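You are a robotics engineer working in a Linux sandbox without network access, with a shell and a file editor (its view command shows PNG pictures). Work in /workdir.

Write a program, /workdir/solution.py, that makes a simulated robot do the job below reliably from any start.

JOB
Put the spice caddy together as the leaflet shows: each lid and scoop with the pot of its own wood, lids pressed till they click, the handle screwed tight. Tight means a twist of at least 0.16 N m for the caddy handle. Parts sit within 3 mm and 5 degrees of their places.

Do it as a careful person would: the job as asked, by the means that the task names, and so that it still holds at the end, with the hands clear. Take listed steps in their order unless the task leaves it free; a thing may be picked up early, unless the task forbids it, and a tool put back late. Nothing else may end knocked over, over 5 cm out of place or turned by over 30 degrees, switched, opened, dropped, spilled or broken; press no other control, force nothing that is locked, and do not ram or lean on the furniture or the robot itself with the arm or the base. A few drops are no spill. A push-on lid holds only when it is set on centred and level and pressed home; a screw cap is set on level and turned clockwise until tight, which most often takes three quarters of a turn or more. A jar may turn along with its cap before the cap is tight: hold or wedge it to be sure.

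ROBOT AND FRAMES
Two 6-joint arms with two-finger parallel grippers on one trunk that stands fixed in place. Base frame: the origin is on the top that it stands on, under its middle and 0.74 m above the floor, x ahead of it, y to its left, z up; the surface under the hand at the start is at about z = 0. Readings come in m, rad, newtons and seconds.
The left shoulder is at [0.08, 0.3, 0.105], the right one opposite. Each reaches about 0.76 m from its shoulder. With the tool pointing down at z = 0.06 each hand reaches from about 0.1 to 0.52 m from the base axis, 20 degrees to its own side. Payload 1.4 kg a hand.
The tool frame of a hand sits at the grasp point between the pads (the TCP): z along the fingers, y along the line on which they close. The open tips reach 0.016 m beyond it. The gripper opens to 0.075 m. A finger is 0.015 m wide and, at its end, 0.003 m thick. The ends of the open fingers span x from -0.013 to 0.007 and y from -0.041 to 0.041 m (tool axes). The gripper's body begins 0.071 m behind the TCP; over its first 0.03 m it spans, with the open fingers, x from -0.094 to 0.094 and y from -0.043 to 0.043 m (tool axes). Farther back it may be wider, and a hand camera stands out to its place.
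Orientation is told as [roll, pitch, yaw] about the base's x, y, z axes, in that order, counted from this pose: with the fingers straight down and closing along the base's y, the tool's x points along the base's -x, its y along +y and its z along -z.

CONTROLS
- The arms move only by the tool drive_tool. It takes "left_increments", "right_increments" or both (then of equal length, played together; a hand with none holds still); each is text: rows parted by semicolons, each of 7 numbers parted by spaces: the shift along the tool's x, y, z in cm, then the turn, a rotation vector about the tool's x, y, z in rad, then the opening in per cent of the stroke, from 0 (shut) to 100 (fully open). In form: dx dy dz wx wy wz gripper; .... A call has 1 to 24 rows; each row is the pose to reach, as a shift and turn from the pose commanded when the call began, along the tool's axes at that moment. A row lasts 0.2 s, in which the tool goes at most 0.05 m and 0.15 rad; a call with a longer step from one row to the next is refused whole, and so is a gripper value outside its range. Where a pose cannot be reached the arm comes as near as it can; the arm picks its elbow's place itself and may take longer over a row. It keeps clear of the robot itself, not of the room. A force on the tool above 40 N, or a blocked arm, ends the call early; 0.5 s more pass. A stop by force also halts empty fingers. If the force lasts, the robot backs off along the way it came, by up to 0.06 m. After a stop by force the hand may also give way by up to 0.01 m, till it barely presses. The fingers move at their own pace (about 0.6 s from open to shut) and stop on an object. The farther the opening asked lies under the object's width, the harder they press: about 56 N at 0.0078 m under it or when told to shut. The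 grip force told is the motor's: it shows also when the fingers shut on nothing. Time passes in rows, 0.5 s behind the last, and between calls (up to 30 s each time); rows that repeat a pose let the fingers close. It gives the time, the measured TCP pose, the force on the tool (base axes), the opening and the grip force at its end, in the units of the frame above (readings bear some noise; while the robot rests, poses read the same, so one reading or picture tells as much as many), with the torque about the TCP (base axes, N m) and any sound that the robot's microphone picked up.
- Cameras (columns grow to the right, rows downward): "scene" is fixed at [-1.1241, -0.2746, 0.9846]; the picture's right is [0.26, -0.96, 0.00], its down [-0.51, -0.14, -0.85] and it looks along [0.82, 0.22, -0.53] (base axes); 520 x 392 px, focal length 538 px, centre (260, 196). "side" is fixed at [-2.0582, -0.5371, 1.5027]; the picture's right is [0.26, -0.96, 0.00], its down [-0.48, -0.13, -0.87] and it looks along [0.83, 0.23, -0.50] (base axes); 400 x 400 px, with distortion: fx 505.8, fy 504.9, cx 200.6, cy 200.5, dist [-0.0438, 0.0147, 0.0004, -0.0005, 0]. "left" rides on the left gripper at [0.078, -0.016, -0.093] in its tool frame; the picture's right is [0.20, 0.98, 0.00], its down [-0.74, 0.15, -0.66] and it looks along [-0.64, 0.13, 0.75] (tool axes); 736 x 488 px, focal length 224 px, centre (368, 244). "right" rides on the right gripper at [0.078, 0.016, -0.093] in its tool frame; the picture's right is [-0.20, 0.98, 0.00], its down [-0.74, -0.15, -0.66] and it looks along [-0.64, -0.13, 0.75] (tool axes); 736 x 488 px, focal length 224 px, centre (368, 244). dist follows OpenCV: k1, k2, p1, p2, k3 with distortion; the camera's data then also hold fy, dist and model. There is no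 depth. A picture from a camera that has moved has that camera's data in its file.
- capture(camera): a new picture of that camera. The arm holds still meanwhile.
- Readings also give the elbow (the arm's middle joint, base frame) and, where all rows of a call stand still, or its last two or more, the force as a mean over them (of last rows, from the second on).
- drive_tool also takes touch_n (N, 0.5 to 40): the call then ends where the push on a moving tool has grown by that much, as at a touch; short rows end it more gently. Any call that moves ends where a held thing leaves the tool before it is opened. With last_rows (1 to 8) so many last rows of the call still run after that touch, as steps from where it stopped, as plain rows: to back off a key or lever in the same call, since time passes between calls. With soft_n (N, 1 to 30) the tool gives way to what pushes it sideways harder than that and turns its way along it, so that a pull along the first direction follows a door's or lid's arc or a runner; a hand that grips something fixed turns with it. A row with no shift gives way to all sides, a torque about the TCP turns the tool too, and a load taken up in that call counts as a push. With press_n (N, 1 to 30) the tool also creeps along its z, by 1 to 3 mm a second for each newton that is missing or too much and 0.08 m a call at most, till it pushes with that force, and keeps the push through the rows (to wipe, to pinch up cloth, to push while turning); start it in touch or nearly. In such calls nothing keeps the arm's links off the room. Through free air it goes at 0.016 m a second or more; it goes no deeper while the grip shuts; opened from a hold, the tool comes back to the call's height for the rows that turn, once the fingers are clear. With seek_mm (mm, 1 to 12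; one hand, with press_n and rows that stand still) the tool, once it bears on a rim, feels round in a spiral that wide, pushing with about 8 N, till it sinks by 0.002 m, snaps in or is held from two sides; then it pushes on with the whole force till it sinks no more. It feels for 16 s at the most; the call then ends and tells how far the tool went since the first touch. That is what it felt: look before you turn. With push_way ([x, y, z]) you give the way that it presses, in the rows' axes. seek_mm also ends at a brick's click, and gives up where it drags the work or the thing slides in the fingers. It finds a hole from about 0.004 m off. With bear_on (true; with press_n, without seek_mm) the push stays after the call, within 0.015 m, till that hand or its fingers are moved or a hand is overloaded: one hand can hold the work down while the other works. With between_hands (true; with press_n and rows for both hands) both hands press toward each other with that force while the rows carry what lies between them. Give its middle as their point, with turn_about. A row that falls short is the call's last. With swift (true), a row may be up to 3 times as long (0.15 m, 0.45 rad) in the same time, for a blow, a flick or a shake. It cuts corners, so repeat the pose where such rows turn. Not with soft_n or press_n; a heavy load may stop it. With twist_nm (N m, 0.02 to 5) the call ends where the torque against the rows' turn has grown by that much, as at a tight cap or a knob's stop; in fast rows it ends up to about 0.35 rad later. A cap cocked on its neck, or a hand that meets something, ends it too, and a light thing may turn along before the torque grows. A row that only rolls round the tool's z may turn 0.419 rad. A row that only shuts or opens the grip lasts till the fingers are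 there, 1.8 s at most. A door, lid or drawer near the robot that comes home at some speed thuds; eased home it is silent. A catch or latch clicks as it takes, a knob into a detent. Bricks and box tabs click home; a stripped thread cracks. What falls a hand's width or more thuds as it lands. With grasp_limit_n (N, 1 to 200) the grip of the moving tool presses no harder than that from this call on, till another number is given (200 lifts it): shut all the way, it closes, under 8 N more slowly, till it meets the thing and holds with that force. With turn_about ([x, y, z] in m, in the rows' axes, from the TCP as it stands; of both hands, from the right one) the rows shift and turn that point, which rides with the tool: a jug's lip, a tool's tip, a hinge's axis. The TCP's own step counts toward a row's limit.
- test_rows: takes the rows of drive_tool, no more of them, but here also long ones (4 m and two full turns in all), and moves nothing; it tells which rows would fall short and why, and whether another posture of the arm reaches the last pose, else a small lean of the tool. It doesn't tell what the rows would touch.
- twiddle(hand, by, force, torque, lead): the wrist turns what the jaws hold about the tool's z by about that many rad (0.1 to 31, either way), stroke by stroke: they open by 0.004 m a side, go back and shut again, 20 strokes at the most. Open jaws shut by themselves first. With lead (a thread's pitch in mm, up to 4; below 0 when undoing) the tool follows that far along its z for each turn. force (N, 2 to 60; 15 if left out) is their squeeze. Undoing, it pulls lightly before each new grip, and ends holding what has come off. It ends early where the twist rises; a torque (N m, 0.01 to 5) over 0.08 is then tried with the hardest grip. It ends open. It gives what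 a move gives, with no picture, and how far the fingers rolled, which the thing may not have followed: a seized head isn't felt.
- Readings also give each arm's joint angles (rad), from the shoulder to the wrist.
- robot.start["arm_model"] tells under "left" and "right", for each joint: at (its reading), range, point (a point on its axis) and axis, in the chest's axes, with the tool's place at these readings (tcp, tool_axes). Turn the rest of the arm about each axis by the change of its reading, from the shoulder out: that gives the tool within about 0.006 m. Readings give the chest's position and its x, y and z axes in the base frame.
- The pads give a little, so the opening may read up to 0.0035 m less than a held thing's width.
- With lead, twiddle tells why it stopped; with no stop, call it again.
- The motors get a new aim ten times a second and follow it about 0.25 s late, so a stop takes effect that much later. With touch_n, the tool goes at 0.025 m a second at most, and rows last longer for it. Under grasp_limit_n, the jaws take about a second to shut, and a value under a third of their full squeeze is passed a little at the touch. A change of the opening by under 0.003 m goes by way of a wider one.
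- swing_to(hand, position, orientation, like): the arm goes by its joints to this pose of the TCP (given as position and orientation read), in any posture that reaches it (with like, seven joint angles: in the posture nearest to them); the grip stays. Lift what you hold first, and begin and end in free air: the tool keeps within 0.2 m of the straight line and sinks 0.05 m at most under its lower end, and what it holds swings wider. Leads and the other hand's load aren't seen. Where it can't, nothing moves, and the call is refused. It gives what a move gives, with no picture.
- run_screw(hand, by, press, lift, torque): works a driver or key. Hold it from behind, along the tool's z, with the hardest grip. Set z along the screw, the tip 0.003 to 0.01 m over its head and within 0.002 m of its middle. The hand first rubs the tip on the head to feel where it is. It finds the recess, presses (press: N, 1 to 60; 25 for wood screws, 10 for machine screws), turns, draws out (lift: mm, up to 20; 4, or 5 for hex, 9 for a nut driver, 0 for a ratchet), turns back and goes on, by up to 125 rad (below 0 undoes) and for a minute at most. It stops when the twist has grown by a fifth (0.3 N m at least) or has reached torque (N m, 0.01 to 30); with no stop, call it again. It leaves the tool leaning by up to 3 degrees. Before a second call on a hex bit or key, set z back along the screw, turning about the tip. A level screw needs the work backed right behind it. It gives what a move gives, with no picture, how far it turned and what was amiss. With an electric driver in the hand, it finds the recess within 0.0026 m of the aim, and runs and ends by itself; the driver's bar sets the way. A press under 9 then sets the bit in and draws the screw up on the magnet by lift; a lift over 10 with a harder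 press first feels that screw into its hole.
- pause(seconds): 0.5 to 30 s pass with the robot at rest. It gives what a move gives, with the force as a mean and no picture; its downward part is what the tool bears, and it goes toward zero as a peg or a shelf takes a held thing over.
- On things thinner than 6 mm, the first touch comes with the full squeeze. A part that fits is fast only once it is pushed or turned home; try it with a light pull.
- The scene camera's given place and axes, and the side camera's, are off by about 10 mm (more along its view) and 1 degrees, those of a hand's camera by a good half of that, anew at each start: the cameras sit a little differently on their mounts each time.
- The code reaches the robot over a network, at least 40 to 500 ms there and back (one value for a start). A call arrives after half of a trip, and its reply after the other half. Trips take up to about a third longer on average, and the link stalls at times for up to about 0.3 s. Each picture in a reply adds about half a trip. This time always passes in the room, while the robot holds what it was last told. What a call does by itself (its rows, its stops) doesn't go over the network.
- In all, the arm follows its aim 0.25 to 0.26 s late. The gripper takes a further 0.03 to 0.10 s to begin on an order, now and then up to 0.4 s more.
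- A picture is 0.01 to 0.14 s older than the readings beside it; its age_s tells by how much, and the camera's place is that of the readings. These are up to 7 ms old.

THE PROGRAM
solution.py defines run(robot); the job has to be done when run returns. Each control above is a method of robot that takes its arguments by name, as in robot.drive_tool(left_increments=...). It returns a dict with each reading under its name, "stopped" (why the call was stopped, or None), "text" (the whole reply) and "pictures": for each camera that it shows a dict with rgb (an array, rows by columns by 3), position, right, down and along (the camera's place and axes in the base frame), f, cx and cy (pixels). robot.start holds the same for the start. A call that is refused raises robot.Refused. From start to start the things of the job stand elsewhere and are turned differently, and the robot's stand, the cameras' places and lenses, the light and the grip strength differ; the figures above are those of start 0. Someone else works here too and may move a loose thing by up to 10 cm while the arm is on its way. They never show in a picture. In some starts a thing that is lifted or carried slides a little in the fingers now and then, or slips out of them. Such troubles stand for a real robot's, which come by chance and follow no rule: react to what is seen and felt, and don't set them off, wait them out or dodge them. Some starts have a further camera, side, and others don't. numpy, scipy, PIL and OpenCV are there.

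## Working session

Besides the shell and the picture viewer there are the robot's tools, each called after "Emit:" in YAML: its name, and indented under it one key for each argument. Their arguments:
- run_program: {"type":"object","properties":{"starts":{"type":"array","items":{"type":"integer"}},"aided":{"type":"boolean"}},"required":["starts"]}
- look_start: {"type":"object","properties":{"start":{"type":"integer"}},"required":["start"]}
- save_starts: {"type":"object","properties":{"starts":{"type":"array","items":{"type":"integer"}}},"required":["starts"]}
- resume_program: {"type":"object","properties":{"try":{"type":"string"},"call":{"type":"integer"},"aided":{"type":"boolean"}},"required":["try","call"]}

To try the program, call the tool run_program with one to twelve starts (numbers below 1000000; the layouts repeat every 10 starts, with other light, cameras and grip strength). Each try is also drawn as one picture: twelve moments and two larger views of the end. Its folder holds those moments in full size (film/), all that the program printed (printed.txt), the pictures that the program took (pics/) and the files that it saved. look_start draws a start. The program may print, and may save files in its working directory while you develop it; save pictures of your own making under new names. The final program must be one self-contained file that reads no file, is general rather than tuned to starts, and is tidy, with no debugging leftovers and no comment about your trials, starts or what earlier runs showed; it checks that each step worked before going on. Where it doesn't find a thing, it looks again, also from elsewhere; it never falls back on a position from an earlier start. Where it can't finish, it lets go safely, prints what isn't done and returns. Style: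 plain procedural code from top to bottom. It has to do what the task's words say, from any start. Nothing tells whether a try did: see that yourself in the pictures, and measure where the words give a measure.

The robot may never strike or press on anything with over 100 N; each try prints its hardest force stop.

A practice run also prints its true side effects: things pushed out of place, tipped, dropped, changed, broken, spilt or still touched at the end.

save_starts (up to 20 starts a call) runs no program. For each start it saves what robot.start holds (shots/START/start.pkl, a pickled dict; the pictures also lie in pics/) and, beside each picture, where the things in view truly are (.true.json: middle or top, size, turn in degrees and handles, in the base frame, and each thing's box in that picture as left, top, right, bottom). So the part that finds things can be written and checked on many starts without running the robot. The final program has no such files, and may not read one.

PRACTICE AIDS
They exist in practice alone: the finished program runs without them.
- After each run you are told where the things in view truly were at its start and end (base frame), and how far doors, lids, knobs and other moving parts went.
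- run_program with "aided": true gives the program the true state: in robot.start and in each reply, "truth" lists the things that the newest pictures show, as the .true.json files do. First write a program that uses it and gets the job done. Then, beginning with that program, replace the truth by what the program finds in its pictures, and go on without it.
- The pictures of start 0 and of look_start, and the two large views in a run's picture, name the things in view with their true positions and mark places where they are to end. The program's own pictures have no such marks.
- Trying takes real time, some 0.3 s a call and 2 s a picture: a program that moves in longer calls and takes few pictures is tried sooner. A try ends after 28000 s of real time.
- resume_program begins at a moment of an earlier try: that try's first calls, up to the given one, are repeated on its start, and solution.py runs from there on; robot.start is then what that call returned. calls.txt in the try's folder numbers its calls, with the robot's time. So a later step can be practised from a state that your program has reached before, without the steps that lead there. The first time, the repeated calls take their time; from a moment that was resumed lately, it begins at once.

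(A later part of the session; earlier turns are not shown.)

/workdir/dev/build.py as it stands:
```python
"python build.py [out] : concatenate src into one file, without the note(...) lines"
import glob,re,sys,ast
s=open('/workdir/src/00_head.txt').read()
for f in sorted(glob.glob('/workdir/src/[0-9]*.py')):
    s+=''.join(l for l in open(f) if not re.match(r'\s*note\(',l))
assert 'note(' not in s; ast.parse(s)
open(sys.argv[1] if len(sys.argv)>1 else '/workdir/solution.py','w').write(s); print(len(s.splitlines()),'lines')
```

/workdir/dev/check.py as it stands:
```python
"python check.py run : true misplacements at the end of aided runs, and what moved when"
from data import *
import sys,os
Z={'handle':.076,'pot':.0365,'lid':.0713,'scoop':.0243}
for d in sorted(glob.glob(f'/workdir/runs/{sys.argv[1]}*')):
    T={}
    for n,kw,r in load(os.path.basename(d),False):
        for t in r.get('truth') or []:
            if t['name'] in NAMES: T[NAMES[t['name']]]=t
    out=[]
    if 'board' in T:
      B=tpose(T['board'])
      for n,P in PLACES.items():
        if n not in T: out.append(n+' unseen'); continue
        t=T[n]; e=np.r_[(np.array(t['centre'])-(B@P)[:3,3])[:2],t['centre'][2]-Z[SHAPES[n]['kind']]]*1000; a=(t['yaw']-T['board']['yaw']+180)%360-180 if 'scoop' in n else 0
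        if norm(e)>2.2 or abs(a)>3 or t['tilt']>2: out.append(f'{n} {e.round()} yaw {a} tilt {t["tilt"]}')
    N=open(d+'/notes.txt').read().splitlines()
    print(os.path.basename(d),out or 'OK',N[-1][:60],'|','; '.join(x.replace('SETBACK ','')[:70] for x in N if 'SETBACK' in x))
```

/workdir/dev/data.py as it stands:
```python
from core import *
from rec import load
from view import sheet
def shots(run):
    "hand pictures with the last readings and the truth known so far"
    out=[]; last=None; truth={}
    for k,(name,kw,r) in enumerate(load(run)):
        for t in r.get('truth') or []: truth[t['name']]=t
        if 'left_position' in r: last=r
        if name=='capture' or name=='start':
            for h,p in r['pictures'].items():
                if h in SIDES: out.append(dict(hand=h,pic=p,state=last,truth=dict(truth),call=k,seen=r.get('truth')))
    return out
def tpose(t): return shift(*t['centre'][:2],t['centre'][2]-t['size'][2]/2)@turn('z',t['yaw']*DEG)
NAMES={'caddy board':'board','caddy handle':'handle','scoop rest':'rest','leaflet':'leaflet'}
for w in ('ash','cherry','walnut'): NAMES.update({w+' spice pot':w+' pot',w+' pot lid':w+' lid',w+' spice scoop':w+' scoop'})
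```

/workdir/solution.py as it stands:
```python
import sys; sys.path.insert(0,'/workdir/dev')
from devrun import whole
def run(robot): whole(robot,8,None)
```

Emit:
run_program:
  starts: [130,131,132,133,134,135,136,137,138,139]
  aided: true

```text
start 130: the program ran to its end; ended at 908 s after 535 calls; force stops 0; side effects: none; picture: runs/032_start130/film.png
truly, at the start (base frame, m): caddy board middle [0.321, 0.187, 0.017], turned 35.0 degrees; ash spice pot middle [0.747, 0.225, 0.025], turned 57.0 degrees; ash spice scoop middle [0.139, -0.11, 0.021], turned 76.0 degrees; cherry spice pot middle [0.604, 0.258, 0.025], turned 50.0 degrees; cherry spice scoop middle [0.134, 0.094, 0.007], turned 5.0 degrees; walnut spice pot middle [0.513, 0.339, 0.025], turned -159.0 degrees; walnut spice scoop middle [0.248, -0.056, 0.014], turned -103.0 degrees; ash pot lid middle [0.301, -0.2, 0.016], turned -40.0 degrees; cherry pot lid middle [0.492, 0.119, 0.016], turned -145.0 degrees; walnut pot lid middle [-0.037, -0.131, 0.016], turned 59.0 degrees; caddy handle middle [0.778, 0.316, 0.056], turned 139.0 degrees; scoop rest middle [0.187, -0.065, 0.007], turned -131.0 degrees; leaflet middle [0.571, -0.075, 0.133], turned -134.0 degrees
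truly, at the end (base frame, m): caddy board middle [0.32, 0.188, 0.017], turned 35.0 degrees; ash spice pot middle [0.227, 0.18, 0.036], turned -28.0 degrees; ash spice scoop middle [0.288, 0.095, 0.024], turned 35.0 degrees; cherry spice pot middle [0.294, 0.226, 0.036], turned 11.0 degrees; cherry spice scoop middle [0.354, 0.14, 0.024], turned 35.0 degrees; walnut spice pot middle [0.359, 0.272, 0.036], turned -170.0 degrees; walnut spice scoop middle [0.419, 0.186, 0.024], turned 35.0 degrees; ash pot lid middle [0.227, 0.18, 0.071], turned 3.0 degrees; cherry pot lid middle [0.294, 0.226, 0.071], turned 169.0 degrees; walnut pot lid middle [0.359, 0.272, 0.071], turned -62.0 degrees; caddy handle middle [0.324, 0.182, 0.076], turned 129.0 degrees; scoop rest middle [0.187, -0.065, 0.007], turned -130.0 degrees; oiled scoop middle [-0.143, -0.413, 0.024], turned -45.0 degrees
The caddy is put together.

start 131: the program ran to its end; ended at 833 s after 454 calls; force stops 0; side effects: none; picture: runs/032_start131/film.png
truly, at the start (base frame, m): caddy board middle [0.357, 0.199, 0.017], turned -91.0 degrees; ash spice pot middle [0.333, 0.426, 0.025], turned 156.0 degrees; ash spice scoop middle [0.17, -0.025, 0.007], turned -119.0 degrees; cherry spice pot middle [0.16, 0.487, 0.025], turned -161.0 degrees; cherry spice scoop middle [0.285, -0.256, 0.007], turned 140.0 degrees; walnut spice pot middle [0.215, 0.631, 0.025], turned 115.0 degrees; walnut spice scoop middle [0.223, 0.132, 0.007], turned 122.0 degrees; ash pot lid middle [0.564, -0.063, 0.016], turned -101.0 degrees; cherry pot lid middle [0.384, 0.013, 0.016], turned 116.0 degrees; walnut pot lid middle [0.488, -0.27, 0.016], turned -142.0 degrees; caddy handle middle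 [0.385, 0.544, 0.056], turned -165.0 degrees; leaflet middle [0.571, 0.304, 0.133], turned -92.0 degrees; oiled scoop middle [0.341, -0.543, 0.024], turned 0.0 degrees; scoop rest middle [0.266, -0.08, 0.007], turned -90.0 degrees; oiled spoon middle [0.158, -0.531, 0.02], turned 0.0 degrees; oiled scoop middle [0.341, -0.634, 0.024], turned 0.0 degrees
truly, at the end (base frame, m): caddy board middle [0.359, 0.199, 0.017], turned -91.0 degrees; ash spice pot middle [0.407, 0.279, 0.036], turned 124.0 degrees; ash spice scoop middle [0.302, 0.28, 0.024], turned -91.0 degrees; cherry spice pot middle [0.405, 0.199, 0.036], turned -177.0 degrees; cherry spice scoop middle [0.302, 0.201, 0.024], turned -91.0 degrees; walnut spice pot middle [0.403, 0.119, 0.036], turned 23.0 degrees; walnut spice scoop middle [0.3, 0.119, 0.024], turned -92.0 degrees; ash pot lid middle [0.407, 0.279, 0.071], turned -72.0 degrees; cherry pot lid middle [0.405, 0.199, 0.071], turned -168.0 degrees; walnut pot lid middle [0.403, 0.119, 0.071], turned -117.0 degrees; caddy handle middle [0.351, 0.199, 0.076], turned 158.0 degrees; oiled spoon middle [0.158, -0.531, 0.02], turned 0.0 degrees; oiled scoop middle [0.341, -0.543, 0.024], turned 0.0 degrees; oiled spoon middle [0.158, -0.6, 0.02], turned 0.0 degrees; oiled spoon rest middle [0.162, -0.635, 0.007], turned -90.0 degrees; oiled scoop middle [0.341, -0.634, 0.024], turned 0.0 degrees
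Trying again: the walnut lid is not where it was.
The caddy is put together.

start 132: the program ran to its end; ended at 723 s after 441 calls; force stops 0; side effects: none; picture: runs/032_start132/film.png
truly, at the start (base frame, m): caddy board middle [0.253, 0.122, 0.017], turned 153.0 degrees; ash spice pot middle [0.352, 0.512, 0.025], turned -99.0 degrees; ash spice scoop middle [0.185, -0.263, 0.007], turned 20.0 degrees; cherry spice pot middle [0.316, 0.341, 0.025], turned 3.0 degrees; cherry spice scoop middle [0.175, -0.204, 0.007], turned -178.0 degrees; walnut spice pot middle [0.452, 0.354, 0.025], turned -175.0 degrees; walnut spice scoop middle [0.492, -0.306, 0.007], turned -71.0 degrees; ash pot lid middle [0.348, -0.342, 0.016], turned 21.0 degrees; cherry pot lid middle [0.454, -0.044, 0.016], turned -133.0 degrees; walnut pot lid middle [0.447, -0.171, 0.016], turned 19.0 degrees; caddy handle middle [0.262, 0.48, 0.056], turned 7.0 degrees; scoop rest middle [0.293, -0.158, 0.007], turned -115.0 degrees; leaflet middle [0.611, 0.113, 0.133], turned -89.0 degrees; oiled scoop middle [0.341, -0.643, 0.024], turned 0.0 degrees; oiled spoon middle [0.158, -0.631, 0.02], turned 0.0 degrees
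truly, at the end (base frame, m): caddy board middle [0.259, 0.122, 0.017], turned 148.0 degrees; ash spice pot middle [0.302, 0.04, 0.036], turned -177.0 degrees; ash spice scoop middle [0.357, 0.128, 0.024], turned 148.0 degrees; cherry spice pot middle [0.234, 0.083, 0.036], turned -75.0 degrees; cherry spice scoop middle [0.29, 0.171, 0.024], turned 148.0 degrees; walnut spice scoop middle [0.223, 0.213, 0.024], turned 147.0 degrees; ash pot lid middle [0.302, 0.04, 0.071], turned 81.0 degrees; cherry pot lid middle [0.234, 0.083, 0.071], turned -103.0 degrees; walnut pot lid middle [0.166, 0.124, 0.071], turned 79.0 degrees; caddy handle middle [0.263, 0.128, 0.076], turned -71.0 degrees; scoop rest middle [0.293, -0.158, 0.007], turned -115.0 degrees; oiled spoon middle [0.158, -0.631, 0.02], turned 0.0 degrees; oiled scoop middle [0.341, -0.643, 0.024], turned 0.0 degrees; oiled spoon middle [0.158, -0.7, 0.02], turned 0.0 degrees; oiled spoon rest middle [0.162, -0.735, 0.007], turned -90.0 degrees; oiled scoop middle [0.341, -0.734, 0.024], turned 0.0 degrees
The caddy is put together.

start 133: the program ran to its end; ended at 915 s after 495 calls; force stops 0; side effects: none; picture: runs/032_start133/film.png
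truly, at the start (base frame, m): caddy board middle [0.458, 0.194, 0.017], turned -68.0 degrees; ash spice pot middle [0.677, 0.343, 0.025], turned -96.0 degrees; ash spice scoop middle [0.222, -0.102, 0.007], turned 117.0 degrees; cherry spice pot middle [0.728, 0.218, 0.025], turned 29.0 degrees; cherry spice scoop middle [0.344, -0.03, 0.007], turned -28.0 degrees; walnut spice pot middle [0.473, 0.446, 0.025], turned 28.0 degrees; walnut spice scoop middle [0.248, 0.136, 0.007], turned -7.0 degrees; ash pot lid middle [-0.001, -0.125, 0.016], turned -52.0 degrees; cherry pot lid middle [0.098, 0.091, 0.016], turned -71.0 degrees; walnut pot lid middle [0.256, -0.188, 0.016], turned 132.0 degrees; caddy handle middle [0.591, 0.485, 0.056], turned -29.0 degrees; scoop rest middle [0.131, -0.032, 0.007], turned -135.0 degrees; leaflet middle [0.596, -0.038, 0.133], turned -135.0 degrees
truly, at the end (base frame, m): caddy board middle [0.458, 0.194, 0.017], turned -68.0 degrees; ash spice pot middle [0.472, 0.286, 0.036], turned -104.0 degrees; ash spice scoop middle [0.375, 0.247, 0.024], turned -68.0 degrees; cherry spice pot middle [0.501, 0.211, 0.036], turned 80.0 degrees; cherry spice scoop middle [0.405, 0.173, 0.024], turned -68.0 degrees; walnut spice pot middle [0.531, 0.136, 0.036], turned 4.0 degrees; walnut spice scoop middle [0.436, 0.099, 0.024], turned -68.0 degrees; ash pot lid middle [0.472, 0.286, 0.071], turned 128.0 degrees; cherry pot lid middle [0.501, 0.211, 0.071], turned 34.0 degrees; walnut pot lid middle [0.531, 0.136, 0.071], turned -169.0 degrees; caddy handle middle [0.451, 0.191, 0.076], turned -68.0 degrees; scoop rest middle [0.131, -0.032, 0.007], turned -135.0 degrees; oiled scoop middle [-0.143, -0.413, 0.024], turned -45.0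 degrees
Trying again: the cherry pot is not to be seen in the fingers.
The caddy is put together.

start 134: the program ran to its end; ended at 902 s after 462 calls; force stops 0; side effects: none; picture: runs/032_start134/film.png
truly, at the start (base frame, m): caddy board middle [0.378, 0.251, 0.017], turned -88.0 degrees; ash spice pot middle [0.379, 0.466, 0.025], turned 27.0 degrees; ash spice scoop middle [0.455, -0.253, 0.007], turned 118.0 degrees; cherry spice pot middle [0.529, 0.523, 0.025], turned -146.0 degrees; cherry spice scoop middle [0.213, 0.116, 0.007], turned 179.0 degrees; walnut spice pot middle [0.216, 0.24, 0.025], turned -170.0 degrees; walnut spice scoop middle [0.359, -0.176, 0.007], turned -99.0 degrees; ash pot lid middle [0.44, -0.147, 0.016], turned 146.0 degrees; cherry pot lid middle [0.424, 0.003, 0.016], turned -40.0 degrees; walnut pot lid middle [0.075, -0.082, 0.016], turned -30.0 degrees; caddy handle middle [0.254, 0.432, 0.056], turned 166.0 degrees; oiled scoop middle [0.341, -0.543, 0.024], turned 0.0 degrees; scoop rest middle [0.266, -0.08, 0.007], turned -90.0 degrees; oiled spoon middle [0.158, -0.531, 0.02], turned 0.0 degrees; oiled scoop middle [0.341, -0.634, 0.024], turned 0.0 degrees; oiled scoop rest middle [0.336, -0.635, 0.007], turned -90.0 degrees
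truly, at the end (base frame, m): caddy board middle [0.379, 0.252, 0.017], turned -89.0 degrees; ash spice pot middle [0.424, 0.333, 0.036], turned -46.0 degrees; ash spice scoop middle [0.32, 0.33, 0.024], turned -88.0 degrees; cherry spice pot middle [0.425, 0.253, 0.036], turned -115.0 degrees; cherry spice scoop middle [0.322, 0.251, 0.024], turned -89.0 degrees; walnut spice pot middle [0.427, 0.173, 0.036], turned -139.0 degrees; walnut spice scoop middle [0.324, 0.17, 0.024], turned -88.0 degrees; ash pot lid middle [0.424, 0.333, 0.071], turned -168.0 degrees; cherry pot lid middle [0.425, 0.253, 0.071], turned 35.0 degrees; walnut pot lid middle [0.427, 0.173, 0.071], turned -59.0 degrees; caddy handle middle [0.371, 0.252, 0.076], turned 128.0 degrees; oiled spoon middle [0.158, -0.531, 0.02], turned 0.0 degrees; oiled scoop middle [0.341, -0.543, 0.024], turned 0.0 degrees; oiled spoon middle [0.158, -0.6, 0.02], turned 0.0 degrees; oiled spoon rest middle [0.162, -0.635, 0.007], turned -90.0 degrees; oiled scoop middle [0.341, -0.634, 0.024], turned 0.0 degrees
The caddy is put together.

start 135: the program ran to its end; ended at 841 s after 447 calls; force stops 0; side effects: none; picture: runs/032_start135/film.png
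truly, at the start (base frame, m): caddy board middle [0.383, 0.206, 0.017], turned 102.0 degrees; ash spice pot middle [0.283, 0.549, 0.025], turned 169.0 degrees; ash spice scoop middle [0.416, -0.243, 0.007], turned -36.0 degrees; cherry spice pot middle [0.217, 0.422, 0.025], turned 103.0 degrees; cherry spice scoop middle [0.277, 0.016, 0.007], turned -167.0 degrees; walnut spice pot middle [0.506, 0.478, 0.025], turned -23.0 degrees; walnut spice scoop middle [0.197, -0.221, 0.007], turned 80.0 degrees; ash pot lid middle [0.162, -0.012, 0.016], turned -130.0 degrees; cherry pot lid middle [0.431, 0.002, 0.016], turned 93.0 degrees; walnut pot lid middle [0.423, -0.099, 0.016], turned 11.0 degrees; caddy handle middle [0.228, 0.314, 0.056], turned 77.0 degrees; scoop rest middle [0.321, -0.111, 0.007], turned -89.0 degrees; oiled scoop middle [0.341, -0.543, 0.024], turned 0.0 degrees; oiled spoon middle [0.158, -0.531, 0.02], turned 0.0 degrees; oiled scoop middle [0.341, -0.634, 0.024], turned 0.0 degrees; oiled scoop rest middle [0.336, -0.635, 0.007], turned -90.0 degrees
truly, at the end (base frame, m): caddy board middle [0.385, 0.208, 0.017], turned 100.0 degrees; ash spice pot middle [0.351, 0.121, 0.036], turned 44.0 degrees; ash spice scoop middle [0.455, 0.14, 0.024], turned 100.0 degrees; cherry spice pot middle [0.339, 0.2, 0.036], turned -53.0 degrees; cherry spice scoop middle [0.44, 0.218, 0.024], turned 100.0 degrees; walnut spice pot middle [0.325, 0.279, 0.036], turned -16.0 degrees; walnut spice scoop middle [0.427, 0.297, 0.024], turned 100.0 degrees; ash pot lid middle [0.351, 0.121, 0.071], turned -85.0 degrees; cherry pot lid middle [0.339, 0.2, 0.071], turned 138.0 degrees; walnut pot lid middle [0.325, 0.279, 0.071], turned 56.0 degrees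; caddy handle middle [0.392, 0.209, 0.076], turned 12.0 degrees; oiled spoon middle [0.158, -0.531, 0.02], turned 0.0 degrees; oiled scoop middle [0.341, -0.543, 0.024], turned 0.0 degrees; oiled spoon middle [0.158, -0.6, 0.02], turned 0.0 degrees; scoop rest middle [0.321, -0.111, 0.007], turned -89.0 degrees; oiled spoon rest middle [0.162, -0.635, 0.007], turned -90.0 degrees
The caddy is put together.

start 136: the program ran to its end; ended at 872 s after 469 calls; force stops 0; side effects: none; picture: runs/032_start136/film.png
truly, at the start (base frame, m): caddy board middle [0.266, 0.211, 0.017], turned -21.0 degrees; ash spice pot middle [0.307, 0.491, 0.025], turned 151.0 degrees; ash spice scoop middle [0.12, -0.046, 0.007], turned -8.0 degrees; cherry spice pot middle [0.398, 0.544, 0.025], turned -101.0 degrees; cherry spice scoop middle [0.142, -0.127, 0.007], turned -164.0 degrees; walnut spice pot middle [0.277, 0.393, 0.025], turned -106.0 degrees; walnut spice scoop middle [0.195, 0.023, 0.007], turned 48.0 degrees; ash pot lid middle [0.335, -0.315, 0.016], turned -18.0 degrees; cherry pot lid middle [0.358, -0.152, 0.016], turned -47.0 degrees; walnut pot lid middle [0.475, -0.152, 0.016], turned 1.0 degrees; caddy handle middle [0.164, 0.492, 0.056], turned -53.0 degrees; leaflet middle [0.531, 0.139, 0.133], turned -89.0 degrees; scoop rest middle [0.226, -0.11, 0.007], turned -85.0 degrees; oiled scoop middle [0.291, -0.593, 0.024], turned 0.0 degrees; oiled spoon middle [0.108, -0.581, 0.02], turned 0.0 degrees; oiled scoop middle [0.291, -0.684, 0.024], turned 0.0 degrees
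truly, at the end (base frame, m): caddy board middle [0.268, 0.213, 0.017], turned -22.0 degrees; ash spice pot middle [0.211, 0.287, 0.036], turned 159.0 degrees; ash spice scoop middle [0.171, 0.189, 0.024], turned -25.0 degrees; cherry spice pot middle [0.285, 0.256, 0.036], turned 72.0 degrees; cherry spice scoop middle [0.247, 0.16, 0.024], turned -22.0 degrees; walnut spice pot middle [0.359, 0.226, 0.036], turned -159.0 degrees; walnut spice scoop middle [0.32, 0.13, 0.024], turned -21.0 degrees; ash pot lid middle [0.211, 0.287, 0.071], turned 117.0 degrees; cherry pot lid middle [0.285, 0.256, 0.071], turned -83.0 degrees; walnut pot lid middle [0.359, 0.226, 0.071], turned 75.0 degrees; caddy handle middle [0.265, 0.206, 0.076], turned -146.0 degrees; oiled scoop middle [0.291, -0.593, 0.024], turned 0.0 degrees; oiled spoon middle [0.108, -0.581, 0.02], turned 0.0 degrees; scoop rest middle [0.226, -0.11, 0.007], turned -85.0 degrees; oiled spoon middle [0.108, -0.65, 0.02], turned 0.0 degrees; oiled scoop middle [0.291, -0.684, 0.024], turned 0.0 degrees
Trying again: the cherry lid is not where it was.
Trying again: the ash scoop is not to be seen in the fingers.
The caddy is put together.

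start 137: the program ran to its end; ended at 841 s after 495 calls; force stops 1, the hardest at 40 N; side effects: none; picture: runs/032_start137/film.png
truly, at the start (base frame, m): caddy board middle [0.332, 0.231, 0.017], turned -93.0 degrees; ash spice pot middle [0.352, 0.689, 0.025], turned 32.0 degrees; ash spice scoop middle [0.493, -0.194, 0.007], turned -43.0 degrees; cherry spice pot middle [0.454, 0.43, 0.025], turned 52.0 degrees; cherry spice scoop middle [0.186, 0.035, 0.007], turned -180.0 degrees; walnut spice pot middle [0.261, 0.423, 0.025], turned -1.0 degrees; walnut spice scoop middle [0.197, -0.181, 0.007], turned -165.0 degrees; ash pot lid middle [0.572, -0.058, 0.016], turned -165.0 degrees; cherry pot lid middle [0.189, 0.098, 0.016], turned 176.0 degrees; walnut pot lid middle [0.378, 0.027, 0.016], turned -66.0 degrees; caddy handle middle [0.162, 0.234, 0.056], turned 94.0 degrees; leaflet middle [0.607, 0.248, 0.133], turned -91.0 degrees; oiled scoop middle [0.341, -0.543, 0.024], turned 0.0 degrees; scoop rest middle [0.266, -0.08, 0.007], turned -90.0 degrees; oiled scoop middle [0.341, -0.634, 0.024], turned 0.0 degrees; oiled scoop rest middle [0.336, -0.635, 0.007], turned -90.0 degrees
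truly, at the end (base frame, m): caddy board middle [0.334, 0.229, 0.017], turned -93.0 degrees; ash spice pot middle [0.384, 0.308, 0.036], turned -14.0 degrees; ash spice scoop middle [0.281, 0.311, 0.024], turned -93.0 degrees; cherry spice pot middle [0.38, 0.227, 0.036], turned -174.0 degrees; cherry spice scoop middle [0.277, 0.231, 0.024], turned -92.0 degrees; walnut spice pot middle [0.376, 0.147, 0.036], turned -65.0 degrees; walnut spice scoop middle [0.272, 0.153, 0.024], turned -95.0 degrees; ash pot lid middle [0.384, 0.308, 0.071], turned -43.0 degrees; cherry pot lid middle [0.38, 0.227, 0.071], turned -95.0 degrees; walnut pot lid middle [0.376, 0.147, 0.071], turned -50.0 degrees; caddy handle middle [0.326, 0.23, 0.076], turned 79.0 degrees; oiled spoon middle [0.158, -0.531, 0.02], turned 0.0 degrees; oiled scoop middle [0.341, -0.543, 0.024], turned 0.0 degrees; oiled spoon middle [0.158, -0.6, 0.02], turned 0.0 degrees; oiled spoon rest middle [0.162, -0.635, 0.007], turned -90.0 degrees; oiled scoop middle [0.341, -0.634, 0.024], turned 0.0 degrees
The caddy is put together.

start 138: the program ran to its end; ended at 864 s after 496 calls; force stops 0; side effects: none; picture: runs/032_start138/film.png
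truly, at the start (base frame, m): caddy board middle [0.392, 0.144, 0.017], turned -142.0 degrees; ash spice pot middle [0.679, 0.351, 0.025], turned -57.0 degrees; ash spice scoop middle [0.319, -0.067, 0.007], turned 55.0 degrees; cherry spice pot middle [0.39, 0.386, 0.025], turned 97.0 degrees; cherry spice scoop middle [0.26, -0.212, 0.007], turned 39.0 degrees; walnut spice pot middle [0.573, 0.259, 0.025], turned 167.0 degrees; walnut spice scoop middle [0.092, -0.112, 0.017], turned 153.0 degrees; ash pot lid middle [0.039, 0.144, 0.016], turned -108.0 degrees; cherry pot lid middle [0.228, -0.09, 0.016], turned -136.0 degrees; walnut pot lid middle [0.263, 0.259, 0.016], turned -83.0 degrees; caddy handle middle [0.518, 0.5, 0.056], turned -124.0 degrees; scoop rest middle [0.12, -0.055, 0.007], turned -150.0 degrees; leaflet middle [0.547, -0.066, 0.133], turned -129.0 degrees
truly, at the end (base frame, m): caddy board middle [0.395, 0.139, 0.017], turned -143.0 degrees; ash spice pot middle [0.486, 0.151, 0.036], turned -125.0 degrees; ash spice scoop middle [0.423, 0.232, 0.024], turned -143.0 degrees; cherry spice pot middle [0.422, 0.103, 0.036], turned 43.0 degrees; cherry spice scoop middle [0.36, 0.185, 0.024], turned -143.0 degrees; walnut spice pot middle [0.359, 0.053, 0.036], turned 131.0 degrees; walnut spice scoop middle [0.296, 0.135, 0.024], turned -142.0 degrees; ash pot lid middle [0.486, 0.151, 0.071], turned -93.0 degrees; cherry pot lid middle [0.422, 0.103, 0.071], turned -92.0 degrees; walnut pot lid middle [0.359, 0.053, 0.071], turned -100.0 degrees; caddy handle middle [0.39, 0.145, 0.076], turned -172.0 degrees; scoop rest middle [0.12, -0.055, 0.007], turned -150.0 degrees; oiled scoop middle [-0.143, -0.413, 0.024], turned -45.0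 degrees; leaflet middle [0.547, -0.066, 0.133], turned -129.0 degrees
Trying again: the left arm cannot reach that far.
Trying again: the ash scoop does not sit in its place.
Trying again: the left arm was stopped: stopped in row 13 (left hand): the held thing left the tool; the commanded pose is now the measured one.
Trying again: the walnut scoop is not to be seen in the fingers.
The caddy is put together.

start 139: the program ran to its end; ended at 829 s after 475 calls; force stops 0; side effects: none; picture: runs/032_start139/film.png
truly, at the start (base frame, m): caddy board middle [0.239, 0.179, 0.017], turned 94.0 degrees; ash spice pot middle [0.221, 0.443, 0.025], turned 81.0 degrees; ash spice scoop middle [0.423, -0.329, 0.007], turned -162.0 degrees; cherry spice pot middle [0.548, 0.397, 0.025], turned -94.0 degrees; cherry spice scoop middle [0.312, -0.328, 0.007], turned 12.0 degrees; walnut spice pot middle [0.419, 0.33, 0.025], turned -78.0 degrees; walnut spice scoop middle [0.186, -0.15, 0.007], turned 18.0 degrees; ash pot lid middle [0.156, -0.033, 0.016], turned 167.0 degrees; cherry pot lid middle [0.414, 0.082, 0.016], turned 12.0 degrees; walnut pot lid middle [0.337, -0.129, 0.016], turned 95.0 degrees; caddy handle middle [0.492, 0.473, 0.056], turned 19.0 degrees; scoop rest middle [0.266, -0.18, 0.007], turned -90.0 degrees; oiled scoop middle [0.341, -0.643, 0.024], turned 0.0 degrees; oiled spoon middle [0.158, -0.631, 0.02], turned 0.0 degrees; leaflet middle [0.6, 0.079, 0.133], turned -92.0 degrees
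truly, at the end (base frame, m): caddy board middle [0.237, 0.177, 0.017], turned 94.0 degrees; ash spice pot middle [0.197, 0.095, 0.036], turned -20.0 degrees; ash spice scoop middle [0.301, 0.103, 0.024], turned 94.0 degrees; cherry spice pot middle [0.191, 0.174, 0.036], turned -106.0 degrees; cherry spice scoop middle [0.296, 0.182, 0.024], turned 94.0 degrees; walnut spice pot middle [0.186, 0.253, 0.036], turned 15.0 degrees; walnut spice scoop middle [0.289, 0.262, 0.024], turned 94.0 degrees; ash pot lid middle [0.197, 0.095, 0.071], turned 153.0 degrees; cherry pot lid middle [0.191, 0.174, 0.071], turned -153.0 degrees; walnut pot lid middle [0.186, 0.253, 0.071], turned 141.0 degrees; caddy handle middle [0.245, 0.178, 0.076], turned -34.0 degrees; scoop rest middle [0.266, -0.18, 0.007], turned -90.0 degrees; oiled spoon middle [0.158, -0.631, 0.02], turned 0.0 degrees; oiled scoop middle [0.341, -0.643, 0.024], turned 0.0 degrees; oiled spoon middle [0.158, -0.7, 0.02], turned 0.0 degrees; oiled spoon rest middle [0.162, -0.735, 0.007], turned -90.0 degrees
Trying again: the ash scoop is not where it was.
The caddy is put together.
```

```bash
cd /workdir/dev && export OMP_NUM_THREADS=1 OPENBLAS_NUM_THREADS=1 && python check.py 032; python build.py safe3.py; grep -n -B14 -A8 "40 N\|force" ../runs/032_start137/notes.txt | grep -v "   see" | cut -c1-220 | grep -B12 -A8 "stopped" | head -60
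```

```text
032_start130 OK 535 END 739 85 | 
032_start131 OK 454 END 613 57 | 303 the walnut lid is not where it was
032_start132 OK 441 END 590 52 | 
032_start133 OK 495 END 757 73 | 238 the cherry pot is not to be seen in the fingers
032_start134 OK 462 END 680 53 | 
032_start135 ['ash pot [-2. -0. -1.] yaw 0 tilt 0', 'ash lid [-2. -0. -0.] yaw 0 tilt 0'] 447 END 660 57 | 
032_start136 OK 469 END 705 62 | 305 the cherry lid is not where it was; 380 the ash scoop is not to be seen in the fingers
032_start137 OK 495 END 688 63 | 
032_start138 OK 496 END 724 77 | 189 the left arm cannot reach that far; 367 the ash scoop does not sit in its place; 424 the left arm was stopped: stopped in row 13 (left hand): the held ; 473 the walnut scoop is not to be seen in the fingers
032_start139 OK 475 END 649 63 | 353 the ash scoop is not where it was
1972 lines
1057-458 drive l 10  miss [ 3.1 -1.  -0.8] F [0.3, -0.4, -1.0] 0.0237  
1058-458 travel right 3 [ 47. -39. 145.  50. 102.  30.]
1059-459 drive r 12  miss [4.1 0.6 1.7] F [0.8, 1.8, 2.1] 0.0359  
1062-461 drive r 10  miss [-0.9 -0.3 -0.6] F [0.5, -0.3, 0.3] 0.0359  
1063-462 drive r 9  miss [ 0.2 -1.3 -0.1] F [-1.4, -0.1, 1.7] 0.0359  
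1066-464 drive r 10  miss [0.3 0.6 1.5] F [-0.4, -0.3, 0.7] 0.0359  
1067-465 drive r 8  miss [-1.8 -0.5  2.3] F [-0.1, 1.1, 1.0] 0.0359  
1068-466 drive r 5  miss [-1.9 -0.6  2.2] F [-0.1, 1.6, 1.6] 0.0359  
1069-467 drive r 5  miss [-1.9 -0.7  2.1] F [-0.2, 1.9, 0.8] 0.0359  
1070-467 at grasp [ 0.7 -0.1 -2.8  0.5 -0.1 -0.1]
1071:468 drive r 1  miss [2.3 0.8 2.9] F [-1.7, 1.1, 1.3] 0.0118 stopped in row 1 (right hand): the force on the tool passed its limit at 40 N (the readings are from after the stop); the commanded pose is now the measure
1072-468 gripped walnut scoop 0.0118 0.015 54.1
1073:469 drive r 5  miss [-1.5 -1.9 -0.6] F [0.5, -0.2, -1.5] 0.0118  {'stops so far': '1, the hardest at 40 N'}
1074-469 lift [0.97, -0.35, -2.32]
1075:470 drive r 5  miss [1.8 0.6 1.1] F [0.0, -0.2, -1.1] 0.0118  {'stops so far': '1, the hardest at 40 N'}
1076-471    held tight 0.46 50 [-0.2 -0.1  0.2 -0.   0.  -0.1]
1077-471    held wide 0.8 85 [-1.8 -2.1  1.3 -7.9 -0.9  1.1]
1078-471 travel right 2 [ 64.  31.  79.  38.  83. -20.]
1079:472 drive r 14  miss [-0.   1.2 -0.6] F [-2.7, -3.9, -0.6] 0.0117  {'stops so far': '1, the hardest at 40 N'}
```

View /workdir/runs/032_start138/film.png

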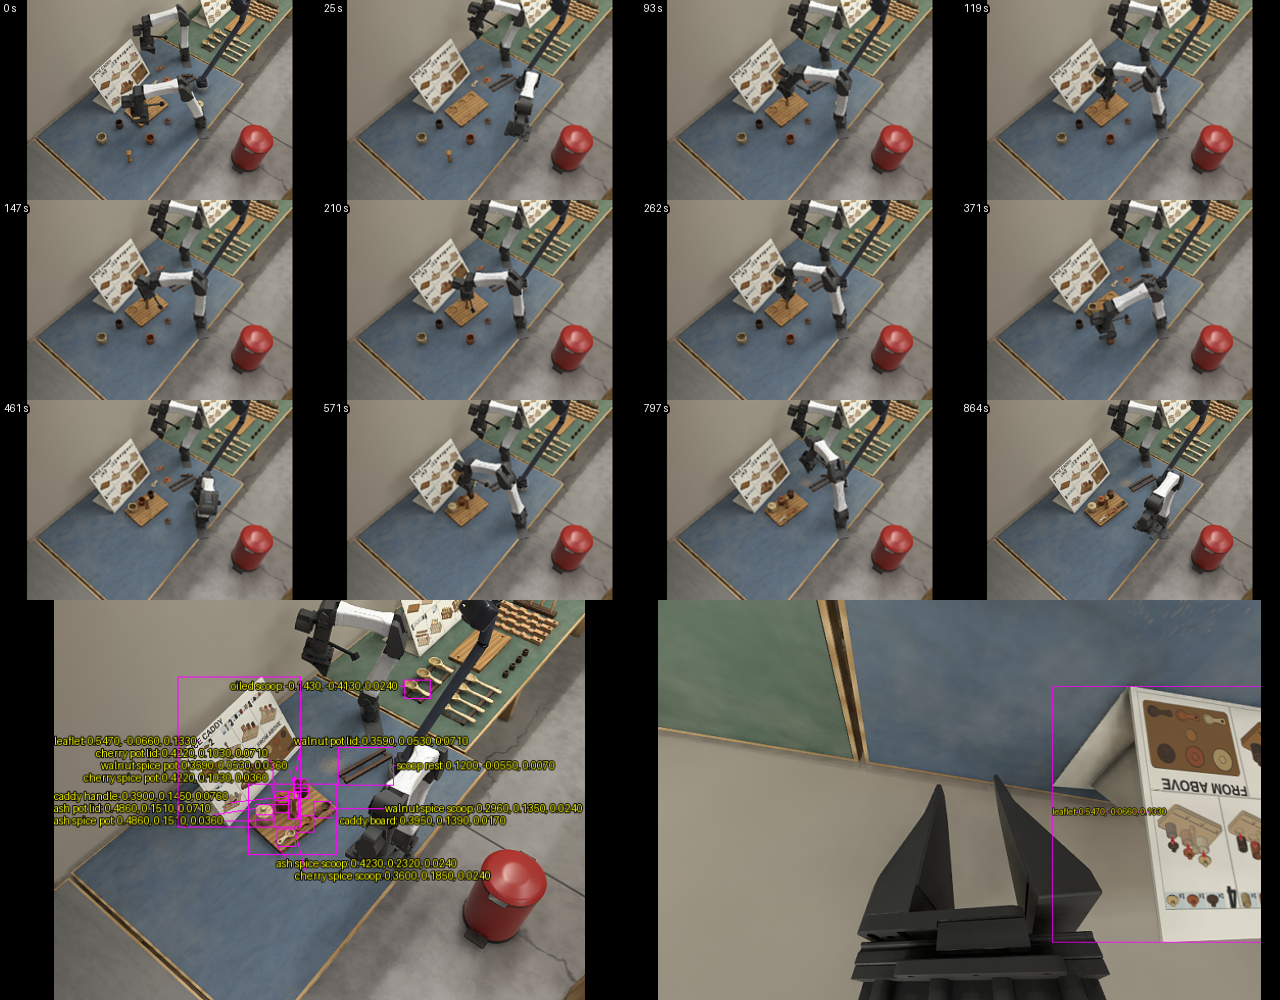

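```bash
cd /workdir/runs && show(){ awk -v a=$2 -v b=$3 '$1>=a && $1<=b' $1/notes.txt | cut -c1-190; echo ======; }; show 032_start138 183 192 | grep -v "   see" ; show 032_start138 355 385| grep -v "   see"; show 032_start138 418 432; show 032_start138 468 478| grep -v "   see"
```

```text
183 drive l 6  miss [-0.7  0.2  2.4] F [0.6, 0.1, 0.8] 0.075  
184 drive l 7  miss [-1.7  0.5  0.9] F [-1.9, -0.5, 1.4] 0.075  
185 drive l 5  miss [ 1.7  0.2 -3.3] F [-0.4, 0.1, -0.3] 0.075  
186 drive l 5  miss [ -1.4  -0.  -11.4] F [3.5, -0.3, 0.1] 0.075  
187 drive l 7  miss [1.3 0.3 6.7] F [1.3, 0.3, 0.2] 0.075  
188 drive l 4  miss [-1.   0.   2.2] F [0.7, -0.5, -0.1] 0.075  
188 at grasp [ 0.4  0.  -3.2  0.5  1.   0. ]
189 drive l 1  miss [-0.3 -0.1 -0.6] F [-1.9, -0.9, -0.2] 0.0543  
189 gripped ash pot 0.0543 0.056 59.7
189 SETBACK the left arm cannot reach that far
189 STEP ash pot
190 drive l 2  miss [-0.1  0.1  0.7] F [-2.3, -0.3, 1.1] 0.0543  
190 STEP ash pot
190 travel left 3 [ 11.  26.  85.  49.  59. -50.]
191 drive l 17  miss [ 1.1  2.8 -7.7] F [3.6, -0.3, -0.6] 0.0543  
192    held tight 0.51 62 [ 0.2  0.1  0.2  0.1 -0.9  0. ]
192    held wide 0.73 90 [-3.9 -0.3  3.3 -0.  -0.4 -0.1]
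======
355 drive l 5  miss [ 0.6  0.  -0.3] F [0.5, 0.1, 1.0] 0.0278  
355 line up [-0.6  0.3 14.8  0.2 -0.3  0. ]
356 drive l 7  miss [0.3 0.4 2. ] F [1.4, 0.5, 2.6] 0.0278  
356 lowered [-0.6 -0.1 -0.9  0.3  0.2  0.1]
357 drive l 2  miss [0.4 0.7 0.6] F [0.9, -0.8, 1.8] 0.0278  
358 drive l 1  miss [-1.2  1.2 -0.1] F [1.4, 0.1, 0.8] 0.0357  
359 drive l 5  miss [-1.8  0.7 -4.3] F [-0.2, -0.2, -1.8] 0.0357  
359 lift [-0.38, 0.02, -1.75]
360 drive l 5  miss [ 0.7  0.5 -0.5] F [-0.1, 0.3, -2.1] 0.0357  
361 placed ash scoop [-1.4 -3.2  0.2  1.3 -0.6 -5.9]
361 travel left 2 [ 4. 30. 72. 78. 90. 53.]
362 drive l 5  miss [-0.7  0.5  3.7] F [-4.3, 0.0, -2.3] 0.0748  
363 placed ash scoop [-1.2 -3.4 -0.1  1.7 -1.  -5.8]
363 travel left 2 [ 11.  40.  55.  80.  81. -55.]
364 drive l 19  miss [-1.3  1.9  0.7] F [-3.1, 1.6, -0.7] 0.0748  
365 placed ash scoop [-0.9 -3.3 -1.5 -1.4 -1.3 -6.7]
365 travel left 2 [10. 25. 70. 76. 90.  1.]
366 drive l 11  miss [ 2.7 -0.3 -3.4] F [3.2, -0.5, 0.9] 0.0748  
367 placed ash scoop [-1.5 -3.9 -0.6 -1.4 -0.6 -6.4]
367 SETBACK the ash scoop does not sit in its place
367 STEP ash scoop
368 drive l 5  miss [-1.   0.3  3.5] F [-3.1, 0.5, -1.8] 0.0748  
368 lift [-3.83, 0.99, -2.39]
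368 STEP ash scoop
368 plan ash scoop left 27 direct 1.3 1.3 0.1 0.7 0
368 travel left 2 [11. 20. 90. 66. 97. 42.]
369 drive l 9  miss [-0.2  0.4 -1.3] F [2.3, 0.3, 0.4] 0.0495  
371 drive l 11  miss [-0.1 -0.5 -1. ] F [3.7, -0.3, 0.9] 0.0495  
372 drive l 7  miss [ 0.6 -0.7  3.2] F [0.3, -0.2, 1.1] 0.0495  
374 drive l 7  miss [ 0.4 -1.2 -0.8] F [0.2, 0.1, 0.9] 0.0495  
375 drive l 6  miss [-0.7  0.3  0.6] F [0.7, -1.1, 0.6] 0.0495  
375 at grasp [ 0.3  0.6 -0.6 -0.2  0.1  0.2]
376 drive l 1  miss [-0.1 -0.1 -0.1] F [-0.3, -0.5, 1.0] 0.0278  
376 gripped ash scoop 0.0278 0.03 59.8
377 drive l 5  miss [-0.4  0.2 -4.5] F [0.2, -0.2, -1.5] 0.0278  
377 lift [-0.34, 0.12, -1.56]
378 drive l 5  miss [-0.4  1.7 -0.2] F [-0.5, 0.2, -0.3] 0.0278  
379    held tight 0.76 65 [-0.1  0.   0.2  0.  -0.  -0.1]
379    held wide 0.86 77 [ 0.5  0.   0.8 -0.  -0.2 -1.2]
379 travel left 2 [11. 20. 91. 63. 98. 49.]
380 drive l 4  miss [ 0.4 -0.1  4.4] F [-2.5, 1.2, 0.0] 0.0278  
381    held tight 0.84 75 [-0.1  0.   0.  -0.  -0.1 -0. ]
382 drive l 6  miss [ 1.8 -0.4 -0.7] F [-1.7, -0.1, -0.5] 0.0278  
383 drive l 8  miss [-0.2  0.1 -1.4] F [1.8, -0.5, 0.3] 0.0278  
383 line up [ 0.1 -0.5 22.4 -0.7 -0.3  0.2]
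384    held tight 0.85 75 [-0. -0. -0. -0.  0. -0.]
385 drive l 6  miss [-0.5 -0.2  0.4] F [3.6, -0.5, 0.6] 0.0278  
======
418 drive l 7  miss [-0.5 -0.2 -0.5] F [0.4, 0.0, 1.3] 0.0494  
419 drive l 6  miss [0.  0.1 0.3] F [0.3, 0.0, 0.3] 0.0494  
419 at grasp [ 0.   0.1 -0.3 -0.1  0.1  0.1]
420 drive l 1  miss [-0.7  0.8 -0.5] F [0.3, 0.4, 1.1] 0.0277  
420 gripped cherry scoop 0.0277 0.03 60.0
421 drive l 5  miss [-1.4  0.4 -1. ] F [-0.6, 0.8, -1.5] 0.0277  
421 lift [-0.57, -0.08, -2.09]
422 drive l 5  miss [-0.5 -0.8 -0.6] F [0.1, -1.3, -1.8] 0.0277  
423    held tight 0.78 90 [-0.4 -0.2 -0.5 -0.1 -0.4  0.4]
423    held wide 0.95 113 [-0.8 -0.7  0.2 -1.2  0.3  1.6]
423 travel left 3 [  36.    1.  118.   57.   99. -108.]
424 drive l 26  miss [-120.4  -10.9    8.1] F [-0.2, 0.3, 0.3] 0.0 stopped in row 13 (left hand): the held thing left the tool; the commanded pose is now the measured one 
424 SETBACK the left arm was stopped: stopped in row 13 (left hand): the held thing left the tool; the commanded pose is now the measured one
424 STEP cherry scoop
425 drive l 2  miss [-0.8 -0.4  0.4] F [-0.7, 0.5, -1.2] 0.0  
426 drive l 5  miss [-0.5  0.1  2.1] F [0.6, 0.2, -1.7] 0.0  
426 lift [-0.08, 0.57, -1.69]
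427 drive l 8  miss [-0.2 -0.3  0.2] F [-0.9, 2.3, -0.7] 0.0  
427 STEP cherry scoop
427 travel left 2 [ 38.  -6. 107.  80.  90.   2.]
428 drive l 5  miss [-0.  -0.7  1. ] F [0.8, -1.6, 1.5] 0.0749  
429    see board 0.98 195 1.9 [-1.5  0.2 -0.7  0.4 -0.4  0.3]
429    see rest 0.98 157 1.4 [ 0.1 -0.5 -0.5  0.3  0.1  0.1]
429    see walnut scoop 0.84 90 2.1 [ 1.9 -0.3  1.2 -0.2 -0.3 -0.2]
429    see handle 0.81 21 0.3 [ 0.1  0.1  0.1 -0.   0.  -0. ]
429 found cherry scoop 0.84 0.23 0
429 plan cherry scoop left 13 direct 4.0 4.0 0.5 1.5 0
429 travel left 2 [ 23.   5. 120.  73.  78.  35.]
430 drive l 11  miss [0.1 0.  1. ] F [-0.2, -0.1, 0.2] 0.05  
431    see cherry scoop 0.96 115 1.0 [-1.9 -0.1  0.3  0.2 -0.1 -0. ]
431    see board 1.0 83 0.8 [ 0.5  0.2 -0.3  0.  -0.3  0. ]
431    see rest 0.98 57 1.2 [ 0.3 -0.7 -0.4  0.2 -0.   0.1]
431    see walnut lid 0.96 44 1.5 [-0.4  0.5  1.  -0.   0.3  0. ]
432 drive l 9  miss [-0.2  0.  -0.9] F [0.8, -0.4, 1.0] 0.05  
======
468 drive l 1  miss [ 0.   0.8 -0.3] F [-1.1, -4.3, 0.7] 0.0147  
468 gripped walnut scoop 0.0147 0.015 59.8
469 drive l 5  miss [ 1.3  1.1 -1.3] F [0.5, 0.3, -1.4] 0.0147  
469 lift [-0.12, 1.02, -1.68]
470 drive l 5  miss [ 1.3  0.5 -1.4] F [0.6, 1.6, -2.1] 0.0147  
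471    held tight 0.76 79 [-0.4  0.1  0.   0.1  0.4  0.2]
471    held wide 0.85 87 [-1.   0.2  0.2  1.3  1.5  1.4]
471 travel left 2 [ 40.   2. 114.  59. 117.  74.]
472 drive l 13  miss [-2.4 -1.8  1.3] F [1.7, -2.7, 1.1] 0.0111  
473    held tight 0.21 20 [-0.  -0.  -0.1  0.   0.2 -0. ]
473    held wide 0.47 46 [-0.2  0.8 -5.9  4.7 -6.5 -1.3]
473 SETBACK the walnut scoop is not to be seen in the fingers
473 STEP walnut scoop
474 drive l 2  miss [-0.2 -0.2 -0.4] F [0.5, -0.3, 0.5] 0.0111  
475 drive l 5  miss [ 0.6 -0.2 -0.6] F [0.0, -0.8, -2.0] 0.0111  
475 lift [-0.57, 0.07, -1.9]
476 drive l 10  miss [-0.   1.2  1.9] F [-2.0, 1.5, -2.0] 0.011  
476 STEP walnut scoop
476 travel left 2 [ 41.   2. 114.  59. 118.  75.]
477 drive l 5  miss [ 0.5 -0.8  2.2] F [1.1, -0.2, 1.7] 0.011  
478    held tight 0.22 21 [-0.  -0.  -0.1  0.   0.2 -0. ]
478    held wide 0.52 50 [ 0.1  0.9 -5.9  5.3 -6.5 -1. ]
======
```

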